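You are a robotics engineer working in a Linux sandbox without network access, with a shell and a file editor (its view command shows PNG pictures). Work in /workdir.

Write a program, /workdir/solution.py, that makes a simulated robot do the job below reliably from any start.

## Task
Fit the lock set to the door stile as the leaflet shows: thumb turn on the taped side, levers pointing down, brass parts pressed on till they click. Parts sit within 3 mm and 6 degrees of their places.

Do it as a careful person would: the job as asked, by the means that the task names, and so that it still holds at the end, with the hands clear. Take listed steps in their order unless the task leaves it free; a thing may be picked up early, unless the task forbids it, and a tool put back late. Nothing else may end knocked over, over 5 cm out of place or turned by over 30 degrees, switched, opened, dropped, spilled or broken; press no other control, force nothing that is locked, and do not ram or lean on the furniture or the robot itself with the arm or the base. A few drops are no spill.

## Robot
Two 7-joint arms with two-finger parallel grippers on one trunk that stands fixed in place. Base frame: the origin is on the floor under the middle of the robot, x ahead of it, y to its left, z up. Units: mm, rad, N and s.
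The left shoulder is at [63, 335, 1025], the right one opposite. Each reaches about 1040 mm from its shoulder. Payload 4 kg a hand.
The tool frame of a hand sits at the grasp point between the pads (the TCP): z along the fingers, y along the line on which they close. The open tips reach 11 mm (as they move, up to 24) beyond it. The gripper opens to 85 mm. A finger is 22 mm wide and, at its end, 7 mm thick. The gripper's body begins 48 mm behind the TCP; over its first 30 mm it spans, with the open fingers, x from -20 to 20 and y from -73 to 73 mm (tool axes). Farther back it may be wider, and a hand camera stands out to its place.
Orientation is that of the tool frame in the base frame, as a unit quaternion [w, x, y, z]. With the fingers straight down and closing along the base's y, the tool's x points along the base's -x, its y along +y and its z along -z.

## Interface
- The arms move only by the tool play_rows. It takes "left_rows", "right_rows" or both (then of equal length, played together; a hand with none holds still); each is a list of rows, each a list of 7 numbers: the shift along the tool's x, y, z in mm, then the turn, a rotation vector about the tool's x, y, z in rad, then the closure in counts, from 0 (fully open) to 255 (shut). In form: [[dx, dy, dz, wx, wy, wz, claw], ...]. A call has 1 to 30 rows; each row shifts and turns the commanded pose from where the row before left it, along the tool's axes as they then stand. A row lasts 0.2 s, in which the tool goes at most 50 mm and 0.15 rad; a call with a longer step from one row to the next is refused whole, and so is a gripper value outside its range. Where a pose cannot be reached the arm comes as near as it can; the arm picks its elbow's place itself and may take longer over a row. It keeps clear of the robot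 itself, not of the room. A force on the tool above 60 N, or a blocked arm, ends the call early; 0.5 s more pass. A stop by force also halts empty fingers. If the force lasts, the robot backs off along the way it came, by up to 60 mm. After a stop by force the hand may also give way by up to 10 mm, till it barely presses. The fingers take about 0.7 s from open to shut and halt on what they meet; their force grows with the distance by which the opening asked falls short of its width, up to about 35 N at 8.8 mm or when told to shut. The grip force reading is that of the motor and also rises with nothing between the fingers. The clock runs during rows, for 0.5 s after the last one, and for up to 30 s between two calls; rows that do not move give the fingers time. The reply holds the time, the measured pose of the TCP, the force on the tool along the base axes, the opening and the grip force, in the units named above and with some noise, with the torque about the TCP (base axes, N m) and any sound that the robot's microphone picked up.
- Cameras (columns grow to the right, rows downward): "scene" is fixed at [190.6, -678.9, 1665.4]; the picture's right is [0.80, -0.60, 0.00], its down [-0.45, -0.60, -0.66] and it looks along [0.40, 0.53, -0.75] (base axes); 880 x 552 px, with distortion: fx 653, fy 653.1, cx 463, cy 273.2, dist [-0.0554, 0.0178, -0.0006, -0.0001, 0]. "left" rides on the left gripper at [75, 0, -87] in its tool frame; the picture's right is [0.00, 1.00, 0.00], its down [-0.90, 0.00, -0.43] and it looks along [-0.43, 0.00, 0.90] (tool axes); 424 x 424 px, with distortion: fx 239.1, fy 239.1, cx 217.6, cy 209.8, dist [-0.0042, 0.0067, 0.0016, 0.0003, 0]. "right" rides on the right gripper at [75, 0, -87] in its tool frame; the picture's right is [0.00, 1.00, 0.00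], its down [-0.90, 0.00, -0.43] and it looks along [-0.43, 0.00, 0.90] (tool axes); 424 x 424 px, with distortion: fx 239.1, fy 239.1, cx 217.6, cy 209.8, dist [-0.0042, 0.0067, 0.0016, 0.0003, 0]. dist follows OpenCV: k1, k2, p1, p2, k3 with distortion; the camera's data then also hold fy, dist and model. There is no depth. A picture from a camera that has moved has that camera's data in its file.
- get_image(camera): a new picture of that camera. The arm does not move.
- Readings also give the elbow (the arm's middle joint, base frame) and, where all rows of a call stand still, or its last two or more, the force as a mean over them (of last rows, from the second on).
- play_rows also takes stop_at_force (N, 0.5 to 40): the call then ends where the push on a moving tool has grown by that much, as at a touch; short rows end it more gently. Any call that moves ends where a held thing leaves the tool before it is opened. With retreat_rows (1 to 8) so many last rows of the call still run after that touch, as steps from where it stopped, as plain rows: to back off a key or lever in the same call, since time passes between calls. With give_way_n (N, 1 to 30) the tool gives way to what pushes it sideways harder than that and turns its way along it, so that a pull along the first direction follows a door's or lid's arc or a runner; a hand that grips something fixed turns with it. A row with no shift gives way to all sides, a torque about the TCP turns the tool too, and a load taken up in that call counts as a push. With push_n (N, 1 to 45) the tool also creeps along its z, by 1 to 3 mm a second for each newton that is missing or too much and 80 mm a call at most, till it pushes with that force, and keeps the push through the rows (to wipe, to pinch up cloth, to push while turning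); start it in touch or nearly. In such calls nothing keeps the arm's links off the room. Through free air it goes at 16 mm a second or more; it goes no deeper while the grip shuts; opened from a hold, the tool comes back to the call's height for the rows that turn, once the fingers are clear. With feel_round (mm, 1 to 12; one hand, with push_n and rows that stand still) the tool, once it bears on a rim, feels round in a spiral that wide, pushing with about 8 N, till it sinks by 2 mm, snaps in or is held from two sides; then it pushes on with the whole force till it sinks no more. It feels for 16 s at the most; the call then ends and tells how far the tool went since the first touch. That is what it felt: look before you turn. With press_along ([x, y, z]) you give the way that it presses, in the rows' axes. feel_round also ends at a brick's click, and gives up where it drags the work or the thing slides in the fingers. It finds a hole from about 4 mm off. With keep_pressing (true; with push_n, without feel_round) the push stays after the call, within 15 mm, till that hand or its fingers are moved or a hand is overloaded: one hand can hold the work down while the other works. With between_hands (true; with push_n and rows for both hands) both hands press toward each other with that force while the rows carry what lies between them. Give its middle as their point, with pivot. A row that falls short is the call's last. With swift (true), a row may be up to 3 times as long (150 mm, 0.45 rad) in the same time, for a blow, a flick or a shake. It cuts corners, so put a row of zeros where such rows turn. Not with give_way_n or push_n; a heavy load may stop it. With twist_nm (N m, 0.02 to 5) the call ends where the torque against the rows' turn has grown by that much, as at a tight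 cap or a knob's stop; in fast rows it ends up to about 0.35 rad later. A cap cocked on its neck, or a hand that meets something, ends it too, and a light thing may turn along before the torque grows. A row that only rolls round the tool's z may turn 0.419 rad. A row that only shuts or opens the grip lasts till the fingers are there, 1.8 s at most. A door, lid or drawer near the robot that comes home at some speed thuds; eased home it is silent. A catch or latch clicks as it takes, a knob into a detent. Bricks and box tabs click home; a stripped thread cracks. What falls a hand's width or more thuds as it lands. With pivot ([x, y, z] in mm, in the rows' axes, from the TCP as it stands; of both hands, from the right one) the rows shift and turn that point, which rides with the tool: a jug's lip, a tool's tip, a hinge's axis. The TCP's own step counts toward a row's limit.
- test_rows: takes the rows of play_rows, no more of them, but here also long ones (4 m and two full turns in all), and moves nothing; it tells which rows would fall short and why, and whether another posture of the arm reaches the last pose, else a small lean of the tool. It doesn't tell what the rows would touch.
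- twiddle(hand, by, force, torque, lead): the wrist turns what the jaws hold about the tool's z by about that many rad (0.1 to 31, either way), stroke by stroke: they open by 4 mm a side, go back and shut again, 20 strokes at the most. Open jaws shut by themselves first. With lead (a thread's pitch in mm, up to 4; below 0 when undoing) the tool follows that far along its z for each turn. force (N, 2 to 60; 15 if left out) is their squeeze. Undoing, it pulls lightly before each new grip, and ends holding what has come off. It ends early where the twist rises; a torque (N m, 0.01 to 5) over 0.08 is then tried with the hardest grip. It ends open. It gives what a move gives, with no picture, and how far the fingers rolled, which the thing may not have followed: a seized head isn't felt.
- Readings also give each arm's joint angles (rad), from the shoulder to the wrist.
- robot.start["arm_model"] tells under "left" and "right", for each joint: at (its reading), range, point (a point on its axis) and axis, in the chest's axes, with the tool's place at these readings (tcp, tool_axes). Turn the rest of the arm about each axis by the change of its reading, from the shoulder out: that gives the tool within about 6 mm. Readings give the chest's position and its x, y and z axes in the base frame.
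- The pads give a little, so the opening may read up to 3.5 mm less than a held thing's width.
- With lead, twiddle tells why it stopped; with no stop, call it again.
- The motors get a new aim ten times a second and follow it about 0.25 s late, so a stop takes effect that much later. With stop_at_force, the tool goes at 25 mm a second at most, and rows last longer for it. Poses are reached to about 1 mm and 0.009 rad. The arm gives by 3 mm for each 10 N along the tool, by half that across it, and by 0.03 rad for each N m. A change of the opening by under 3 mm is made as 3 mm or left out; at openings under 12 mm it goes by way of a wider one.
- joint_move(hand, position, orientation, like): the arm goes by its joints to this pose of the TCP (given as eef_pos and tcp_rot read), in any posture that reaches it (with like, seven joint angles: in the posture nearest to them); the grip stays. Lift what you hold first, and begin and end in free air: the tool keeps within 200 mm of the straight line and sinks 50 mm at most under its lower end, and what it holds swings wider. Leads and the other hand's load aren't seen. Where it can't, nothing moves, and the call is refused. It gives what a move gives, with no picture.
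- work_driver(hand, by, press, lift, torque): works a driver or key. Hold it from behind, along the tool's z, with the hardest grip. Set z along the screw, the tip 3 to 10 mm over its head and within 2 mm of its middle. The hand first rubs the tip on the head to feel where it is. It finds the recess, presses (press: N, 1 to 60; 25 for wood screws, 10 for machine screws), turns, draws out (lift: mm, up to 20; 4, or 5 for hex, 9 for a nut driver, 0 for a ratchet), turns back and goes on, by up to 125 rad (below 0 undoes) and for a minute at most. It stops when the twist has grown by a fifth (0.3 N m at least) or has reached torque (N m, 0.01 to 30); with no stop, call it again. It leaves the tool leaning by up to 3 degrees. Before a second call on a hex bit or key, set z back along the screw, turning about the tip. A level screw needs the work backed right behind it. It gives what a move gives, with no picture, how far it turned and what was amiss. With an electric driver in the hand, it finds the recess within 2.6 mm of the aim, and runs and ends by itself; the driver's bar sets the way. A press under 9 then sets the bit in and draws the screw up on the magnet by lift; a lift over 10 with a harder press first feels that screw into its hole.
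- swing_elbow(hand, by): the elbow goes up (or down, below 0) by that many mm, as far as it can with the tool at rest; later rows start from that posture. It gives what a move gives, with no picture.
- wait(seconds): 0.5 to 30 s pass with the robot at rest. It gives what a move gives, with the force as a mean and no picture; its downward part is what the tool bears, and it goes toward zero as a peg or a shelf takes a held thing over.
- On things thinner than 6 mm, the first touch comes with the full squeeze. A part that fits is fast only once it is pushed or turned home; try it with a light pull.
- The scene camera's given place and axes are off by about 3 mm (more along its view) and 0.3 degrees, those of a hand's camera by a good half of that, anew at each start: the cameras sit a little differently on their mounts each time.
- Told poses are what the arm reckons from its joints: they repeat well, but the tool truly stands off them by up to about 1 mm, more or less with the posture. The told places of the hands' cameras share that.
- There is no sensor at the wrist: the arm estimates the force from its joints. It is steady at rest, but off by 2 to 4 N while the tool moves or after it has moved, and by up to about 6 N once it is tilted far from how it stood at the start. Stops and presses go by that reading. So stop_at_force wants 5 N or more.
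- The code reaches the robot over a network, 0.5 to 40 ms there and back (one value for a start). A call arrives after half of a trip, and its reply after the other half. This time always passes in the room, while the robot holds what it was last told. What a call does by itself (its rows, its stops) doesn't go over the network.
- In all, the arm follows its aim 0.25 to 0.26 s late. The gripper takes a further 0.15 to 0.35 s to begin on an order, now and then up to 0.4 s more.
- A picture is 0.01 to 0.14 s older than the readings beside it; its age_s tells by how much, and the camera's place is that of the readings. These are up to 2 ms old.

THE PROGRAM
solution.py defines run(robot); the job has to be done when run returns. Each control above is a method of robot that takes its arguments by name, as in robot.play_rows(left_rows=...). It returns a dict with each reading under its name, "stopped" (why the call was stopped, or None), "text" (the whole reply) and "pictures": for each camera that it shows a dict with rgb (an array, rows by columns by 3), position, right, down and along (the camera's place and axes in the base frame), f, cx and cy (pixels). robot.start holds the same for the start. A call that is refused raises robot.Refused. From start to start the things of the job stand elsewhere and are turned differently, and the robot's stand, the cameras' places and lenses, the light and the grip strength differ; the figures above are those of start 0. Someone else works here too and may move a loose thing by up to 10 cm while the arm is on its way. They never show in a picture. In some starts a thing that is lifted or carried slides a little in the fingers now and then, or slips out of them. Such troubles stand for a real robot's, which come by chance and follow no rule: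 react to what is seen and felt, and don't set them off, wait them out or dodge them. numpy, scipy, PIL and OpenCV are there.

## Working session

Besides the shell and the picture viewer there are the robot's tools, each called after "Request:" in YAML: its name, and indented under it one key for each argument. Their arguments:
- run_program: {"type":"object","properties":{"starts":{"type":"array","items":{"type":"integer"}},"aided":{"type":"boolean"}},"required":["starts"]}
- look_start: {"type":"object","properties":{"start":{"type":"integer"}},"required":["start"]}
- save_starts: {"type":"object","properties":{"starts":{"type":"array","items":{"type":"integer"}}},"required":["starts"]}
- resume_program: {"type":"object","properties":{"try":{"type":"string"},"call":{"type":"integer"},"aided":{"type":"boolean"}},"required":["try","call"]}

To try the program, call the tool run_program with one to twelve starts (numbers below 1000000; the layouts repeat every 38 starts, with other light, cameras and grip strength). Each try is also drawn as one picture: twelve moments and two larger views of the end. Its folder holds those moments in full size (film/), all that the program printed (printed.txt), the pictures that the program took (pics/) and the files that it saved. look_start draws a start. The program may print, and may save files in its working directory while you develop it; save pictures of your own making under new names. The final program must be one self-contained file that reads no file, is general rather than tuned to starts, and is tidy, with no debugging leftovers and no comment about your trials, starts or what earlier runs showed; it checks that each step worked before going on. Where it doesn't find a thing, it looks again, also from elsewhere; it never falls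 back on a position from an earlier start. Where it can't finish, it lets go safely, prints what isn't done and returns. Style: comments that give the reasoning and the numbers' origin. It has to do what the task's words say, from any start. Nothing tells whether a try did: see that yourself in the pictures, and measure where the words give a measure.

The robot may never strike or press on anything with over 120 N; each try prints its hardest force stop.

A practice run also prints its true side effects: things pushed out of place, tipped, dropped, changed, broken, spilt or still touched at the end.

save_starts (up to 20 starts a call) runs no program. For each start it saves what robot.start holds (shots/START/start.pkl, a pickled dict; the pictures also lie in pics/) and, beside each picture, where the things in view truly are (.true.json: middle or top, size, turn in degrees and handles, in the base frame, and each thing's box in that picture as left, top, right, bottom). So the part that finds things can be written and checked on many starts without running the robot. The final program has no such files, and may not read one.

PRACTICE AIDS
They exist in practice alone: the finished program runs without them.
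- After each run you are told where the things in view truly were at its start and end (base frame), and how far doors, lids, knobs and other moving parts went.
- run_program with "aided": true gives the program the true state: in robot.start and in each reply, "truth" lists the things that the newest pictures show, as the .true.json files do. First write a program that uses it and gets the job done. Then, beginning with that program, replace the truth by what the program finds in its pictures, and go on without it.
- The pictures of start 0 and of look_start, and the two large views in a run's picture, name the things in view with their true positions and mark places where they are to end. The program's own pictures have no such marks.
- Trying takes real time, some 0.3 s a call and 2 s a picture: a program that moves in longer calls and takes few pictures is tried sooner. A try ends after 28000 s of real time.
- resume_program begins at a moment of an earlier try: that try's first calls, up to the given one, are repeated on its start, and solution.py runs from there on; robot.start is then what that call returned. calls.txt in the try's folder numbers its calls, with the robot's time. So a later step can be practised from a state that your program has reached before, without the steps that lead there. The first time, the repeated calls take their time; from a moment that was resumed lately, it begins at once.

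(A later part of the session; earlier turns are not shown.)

View /workdir/w/m.png

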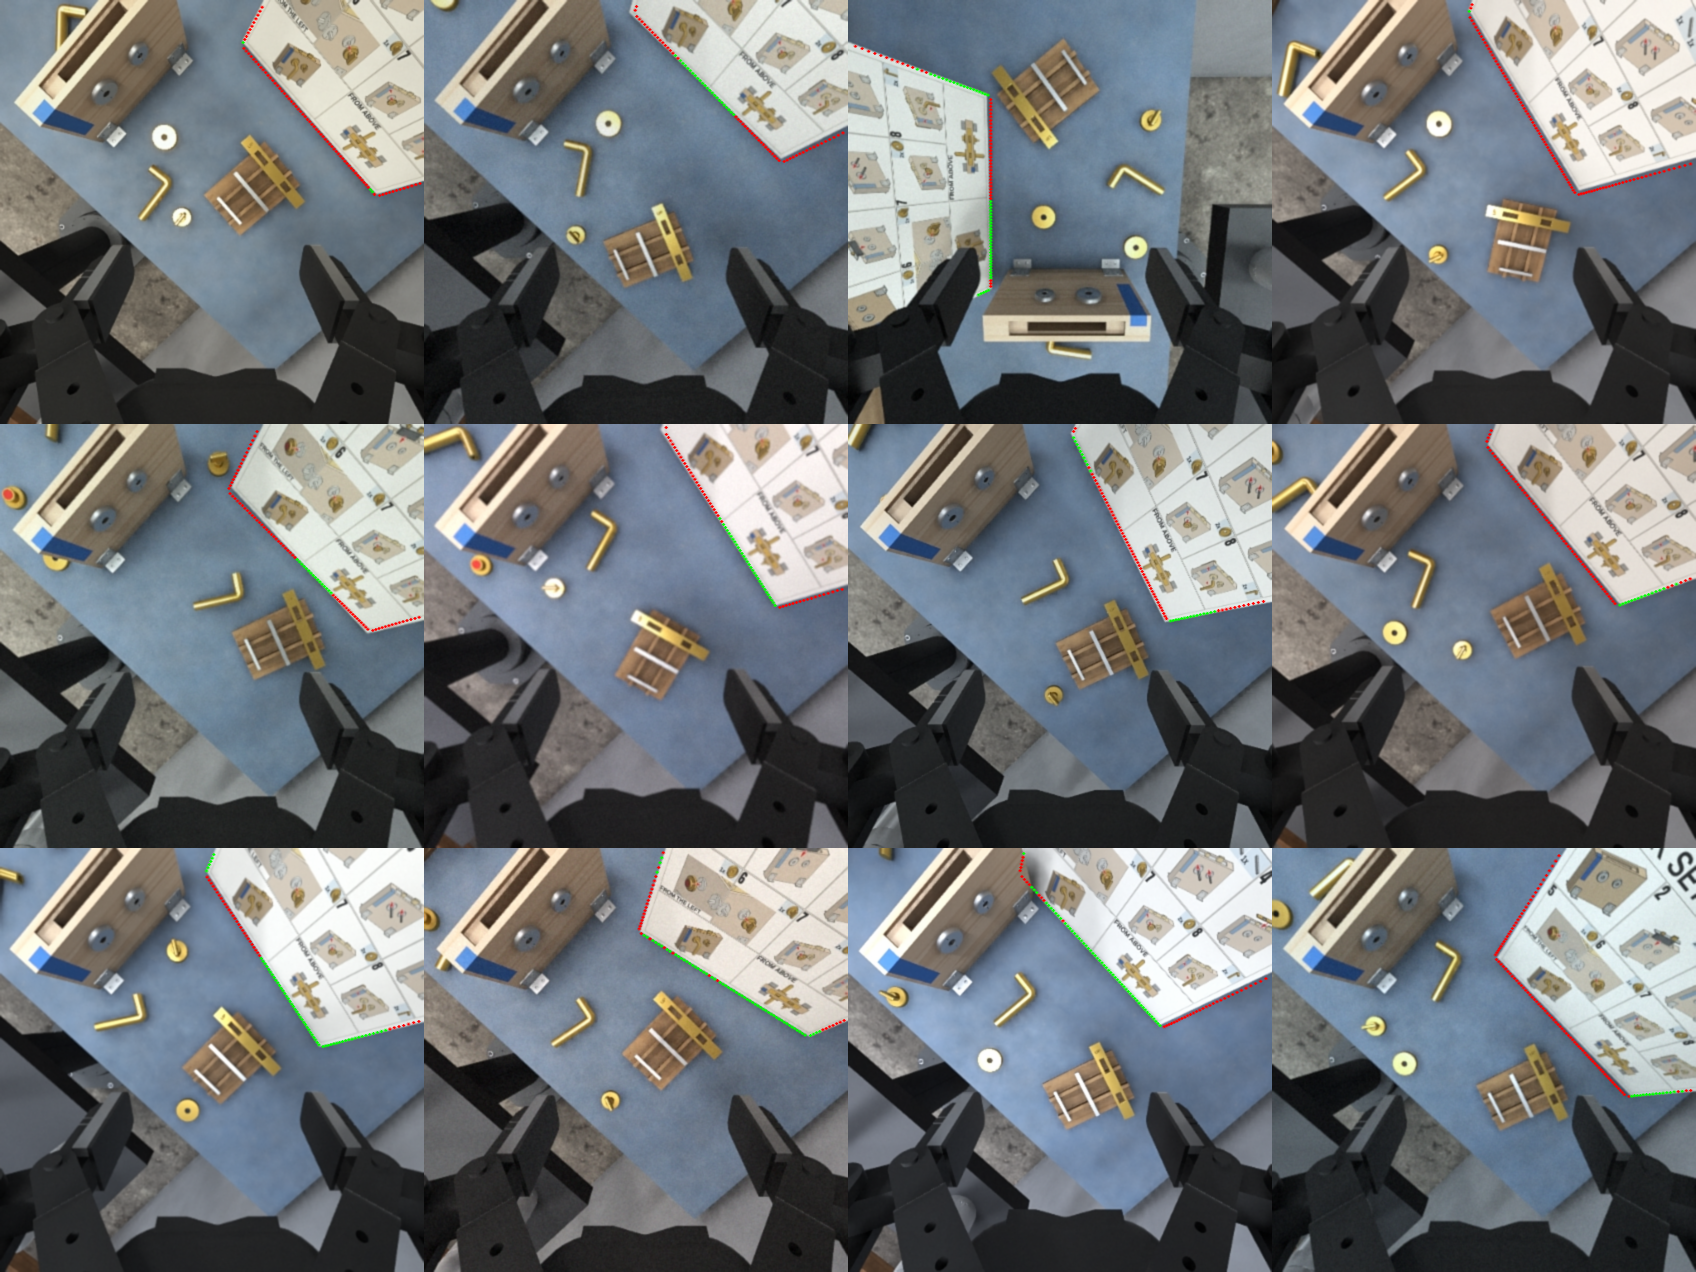

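```bash
cd /workdir && ls runs | head -24 | tr '\n' ' '; for r in runs/013* runs/014* runs/015*; do echo "== $r"; grep -v '^  #' $r/printed.txt | cut -c1-150 | head -34; done; cat w/e4b.py | tail -12
```

```text
002_start1 004_start0 005_start0 006_start0 007_start0 008_start0 009_start0 010_start0 011_start0 012_start0 013_start0 014_start0 015_start0 016_start0 016_start114 016_start38 016_start76 017_start0 018_start117 018_start156 018_start195 018_start234 018_start273 018_start312 == runs/013_start0
travel right [-0.61  1.11 -0.76  0.87  0.42  1.32  1.46] calls 1 dt 4.0
plate [ 692.99 -464.54  763.24] 78.28208240595883 0.8617153075794575
gripped off [ 0.81 -0.03  0.19] [ 0.04  0.29 -0.17] F [ 1.48 -0.01  0.4 ] w 24.0 n 16
inhand [ 0.25  0.06 -0.39] [ 0.1  -0.15 -0.02] 0.7
travel right [ 0.2   0.73 -0.47  1.    0.46  1.25 -0.62] calls 1 dt 6.8
inhand [-0.05 -0.01  0.46] [-0.01  0.31 -0.02] 0.62
stile [ 670.32 -101.37  920.76] [-0.01  0.02 -0.02] 0.6263613965640419
pre [ 0.54 -0.23 23.95] [ 0.11 -0.1  -0.2 ] F [ 0.3  1.2 -1.3] w 24.0 n 33
down [-0.43  0.02  5.55] [ 0.22  0.13 -0.18] F [-0.1  4.1  0.1] w 24.0 n 35
placed [ 0.85 -0.6   1.61] [ 0.08  0.42 -0.07] 0.5615519227612524
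above off [ 2.64 -0.06 -9.32] [ 0.35 -0.16  0.03] F [-0.92 -1.   -0.04] w 0.0 n 43
press 20 off [-0.52  0.44  1.33] [ 0.03  0.31 -0.13] F [ -1.14   3.2  -18.94] w 0.0 n 45
press 25 off [-0.64  0.44  1.4 ] [0.13 0.54 0.  ] F [ -0.37   4.11 -26.08] w 0.0 n 46
press 30 off [-0.64  0.44  1.4 ] [0.13 0.65 0.  ] F [ -0.53   4.71 -31.3 ] w 0.0 n 47
press 35 off [-0.76  0.44  1.47] [0.13 0.77 0.  ] F [ -0.59   5.41 -36.49] w 0.0 n 48
press 40 off [-0.76  0.44  1.47] [0.24 0.9  0.02] F [ -0.87   6.41 -41.64] w 0.0 n 49
travel right [-1.18  0.27 -1.35  1.43  0.26  1.65  2.5 ] calls 1 dt 9.9
STEP 53
travel left [ 0.54  1.08  0.84  1.09 -0.82  1.    0.26] calls 2 dt 8.0
part [772.97 209.02 739.91] -1.1934519174304018e-06 0.7258730444817387
gripped off [ 0.06 -0.08 -0.04] [0.12 0.2  0.02] F [0.62 2.8  0.37] w 24.7 n 69
inhand [ 0.15  0.06 -1.25] [-0.18  1.06  0.  ] 0.64
travel left [ 0.1   1.28  0.32  0.97 -1.59  1.58 -0.9 ] calls 2 dt 5.3
inhand [0.44 1.16 0.22] [ 2.94 -1.11  0.  ] 0.64
stile [669.37 -99.61 920.62] [-0.04  0.02  0.04] 0.5592567615655554
pre [-0.3   0.4  23.49] [-0.22 -0.17  0.13] F [ 3.  -3.9 -0.3] w 24.7 n 87
touch [0.31 0.11 0.52] [ 0.05 -0.46  0.23] F [ 2.5 -5.1 -0.1] w 24.7 n 89
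press 10 [ 0.66 -0.51 -0.55] [ 0.15 -0.68  0.37] F [ 1.09  0.39 10.7 ] w 24.7 n 90
press 15 [ 0.73 -0.55 -0.74] [ 0.36 -0.79  0.51] F [ 0.09  2.89 15.7 ] w 24.7 n 91
press 20 [ 0.7  -0.22 -1.85] [ 0.43 -0.74  0.46] F [-0.31  5.58 20.1 ] w 24.7 n 92
press 25 [ 0.7  -0.37 -1.94] [ 0.2  -0.75  0.43] F [-1.62  8.08 26.01] w 24.7 n 93
press 30 [ 0.7  -0.29 -1.95] [ 0.3  -0.74  0.56] F [-2.62 11.38 30.41] w 24.7 n 94
press 35 [ 0.67 -0.38 -1.93] [ 0.28 -0.85  0.68] F [-3.42 13.87 35.21] w 24.7 n 95
pull [ 0.34 -0.57 -2.08] [-0.29  0.41 -0.24] F [-1.92  7.48 26.9 ] w 24.7 n 97
== runs/014_start0
travel right [-0.36  1.01 -1.27  1.75  1.04  1.23  0.52] calls 1 dt 6.9
part [ 491.19 -187.42  740.55] 100.01886546829186 0.5580436434591927
gripped off [-0.16 -0.13 -0.11] [-0.15 -0.34 -0.12] F [ 0.87  1.37 -0.8 ] w 7.9 n 16
F [ 0.7  0.7 -0.9]
travel right [-0.56  1.77 -1.33  0.52 -0.09  1.59  1.87] calls 2 dt 5.5
inhand [ 0.87 -0.01  0.23] [ 0.02 -0.72  0.  ] 0.45
stile [671.34 -99.9  920.04] [ 0.09  0.08 -0.05] 0.6215547938875984
pre [-1.04 -0.   24.32] [ 0.21  0.06 -0.16] F [-0.01  3.01 -6.3 ] w 7.9 n 32
touch [-0.67  0.41  8.22] [ 0.21 -0.05 -0.04] F [-0.31  3.5  -6.  ] w 7.9 n 33
felt [1.27 0.84 2.53] [-0.13 -0.74 -0.15] F [ 0.89  2.41 -4.6 ] w 7.9 n 34
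press 10 [1.43 0.31 2.13] [-0.42 -0.68 -0.09] F [ 1.6   7.79 10.1 ] w 7.9 n 35
press 15 [1.79 0.66 1.13] [-0.36 -0.51 -0.15] F [ 0.61 10.29 13.81] w 7.9 n 36
{'stopped': None, 'time': 390.5, 'heard': 'snap', 'pictures': {}}
pull [1.83 0.72 1.03] [-0.42 -0.57 -0.09] F [0.3  7.69 7.41] w 7.9 n 37
pull [1.83 0.62 1.03] [-0.53 -0.57 -0.09] F [0.2 5.3 2.5] w 7.9 n 38
pull [1.83 0.62 1.03] [-0.53 -0.57 -0.09] F [ 1.19  3.   -2.2 ] w 7.9 n 39
pull [1.83 0.81 1.03] [-0.3  -0.68 -0.09] F [ 2.88  2.11 -8.7 ] w 7.9 n 40
placed [-0.81 -0.29 -0.24] [-0.26 -1.11 -1.01] 0.5475322687455827
STEP 45
travel right [-0.22  1.23 -1.16  1.02  1.06  1.42  0.87] calls 2 dt 4.9
part [ 682.22 -223.36  741.07] 89.99999976389496 0.6839343230686981
gripped off [-2.74  0.28 -0.53] [ 0.24 -0.06 -0.  ] F [-26.2    0.5   -7.59] w 48.7 n 62
F [ 1.6 -2.9  0.2]
travel right [-0.79  1.75 -1.28  1.05 -0.08  1.3   1.92] calls 2 dt 4.8
inhand [-0.32 -0.08  0.1 ] [ 0.    1.04 -0.  ] 0.54
stile [ 671.45 -100.11  919.71] [ 0.08  0.11 -0.18] 0.5633167781500629
pre [ 0.13 -0.25 40.43] [-0.   -0.15 -0.18] F [-0.51  2.32 -5.49] w 48.7 n 78
touch [0.28 0.02 2.23] [ 0.11 -0.15 -0.18] F [ 0.89  3.62 -5.19] w 48.7 n 79
press 10 [ 0.22 -0.16  1.13] [-0.12 -0.27 -0.06] F [2.19 9.57 9.83] w 48.7 n 80
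press 15 [ 0.26 -0.22 -1.06] [-0.   -0.38 -0.18] F [ 2.3  11.86 15.13] w 48.7 n 81
press 20 [-0.11 -0.48 -1.57] [-0.17 -0.21 -0.12] F [ 2.1  12.54 20.14] w 48.7 n 82
press 25 [-0.15 -0.44 -1.58] [-0.06 -0.09 -0.12] F [ 2.31 15.22 25.84] w 48.7 n 83
press 30 [-0.22 -0.36 -1.8 ] [-0.12  0.31 -0.06] F [ 2.91 15.71 29.25] w 48.7 n 84
{'stopped': None, 'time': 449.0, 'heard': 'snap', 'stops so far': 1, 'pictures': {}}
== runs/015_start0
travel right [-1.17  0.26 -1.33  1.43  0.25  1.65  2.51] calls 1 dt 4.6
travel left [ 1.76 -0.25  1.62  1.48  0.25  1.65  2.53] calls 1 dt 12.8
      for pitch in range(-60,61,30):
        for roll in(-45,-20,0,20,45):
            P=shift(520,0,1120)@turn(Z,yaw*DEG)@turn(Y,pitch*DEG)@turn(X,roll*DEG)@aim((0,0,0),(0,-1,1),-X)@shift(30,0,-NECK)
            a,ca=L.options([P@inv(H),P@inv(H)@shift(z=-60)],False); b,cb=R.options([P@GB@shift(z=-70),P@GB],False)
            if len(a) and len(b): best.append((ca.min()+cb.min()+.001*(abs(yaw)+abs(pitch)+abs(roll)),yaw,pitch,roll,P))
    best.sort(key=lambda t:t[0]); print(len(best),[tuple(np.round(b[:4],2).tolist()) for b in best[:8]]); P=best[0][4]
    travel(L,P@inv(H)); travel(R,P@GB@shift(z=-70),[P@GB]); R.rest(); v=R.look()
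    P2,sc=fit(LEVER,L.at@H,[v],(2,2,2,2,2,2),reach=5,screens=[(hand_shape(19),L.at)]); D=inv(L.at@H)@P2; print('seen',D[:3,3],rotvec(D)/DEG,sc)
    R.open_to(45); R.settle(P2@GB); R.look(); R.open_to(0); R.rest(); rep(R,'took',P2@GB); print(L.force); HB=inv(R.at)@P2
    L.open_to(45); L.glide(L.at@shift(z=-60)); L.open_to(85); L.look(); inhand(R,LEVER,HB,(1,.1,1,.1,2,.01)); park(L); print('STEP',rig.n)
    mount(R,LEVER,HB,LEVER_X,10,30,19)
    park(R)
```

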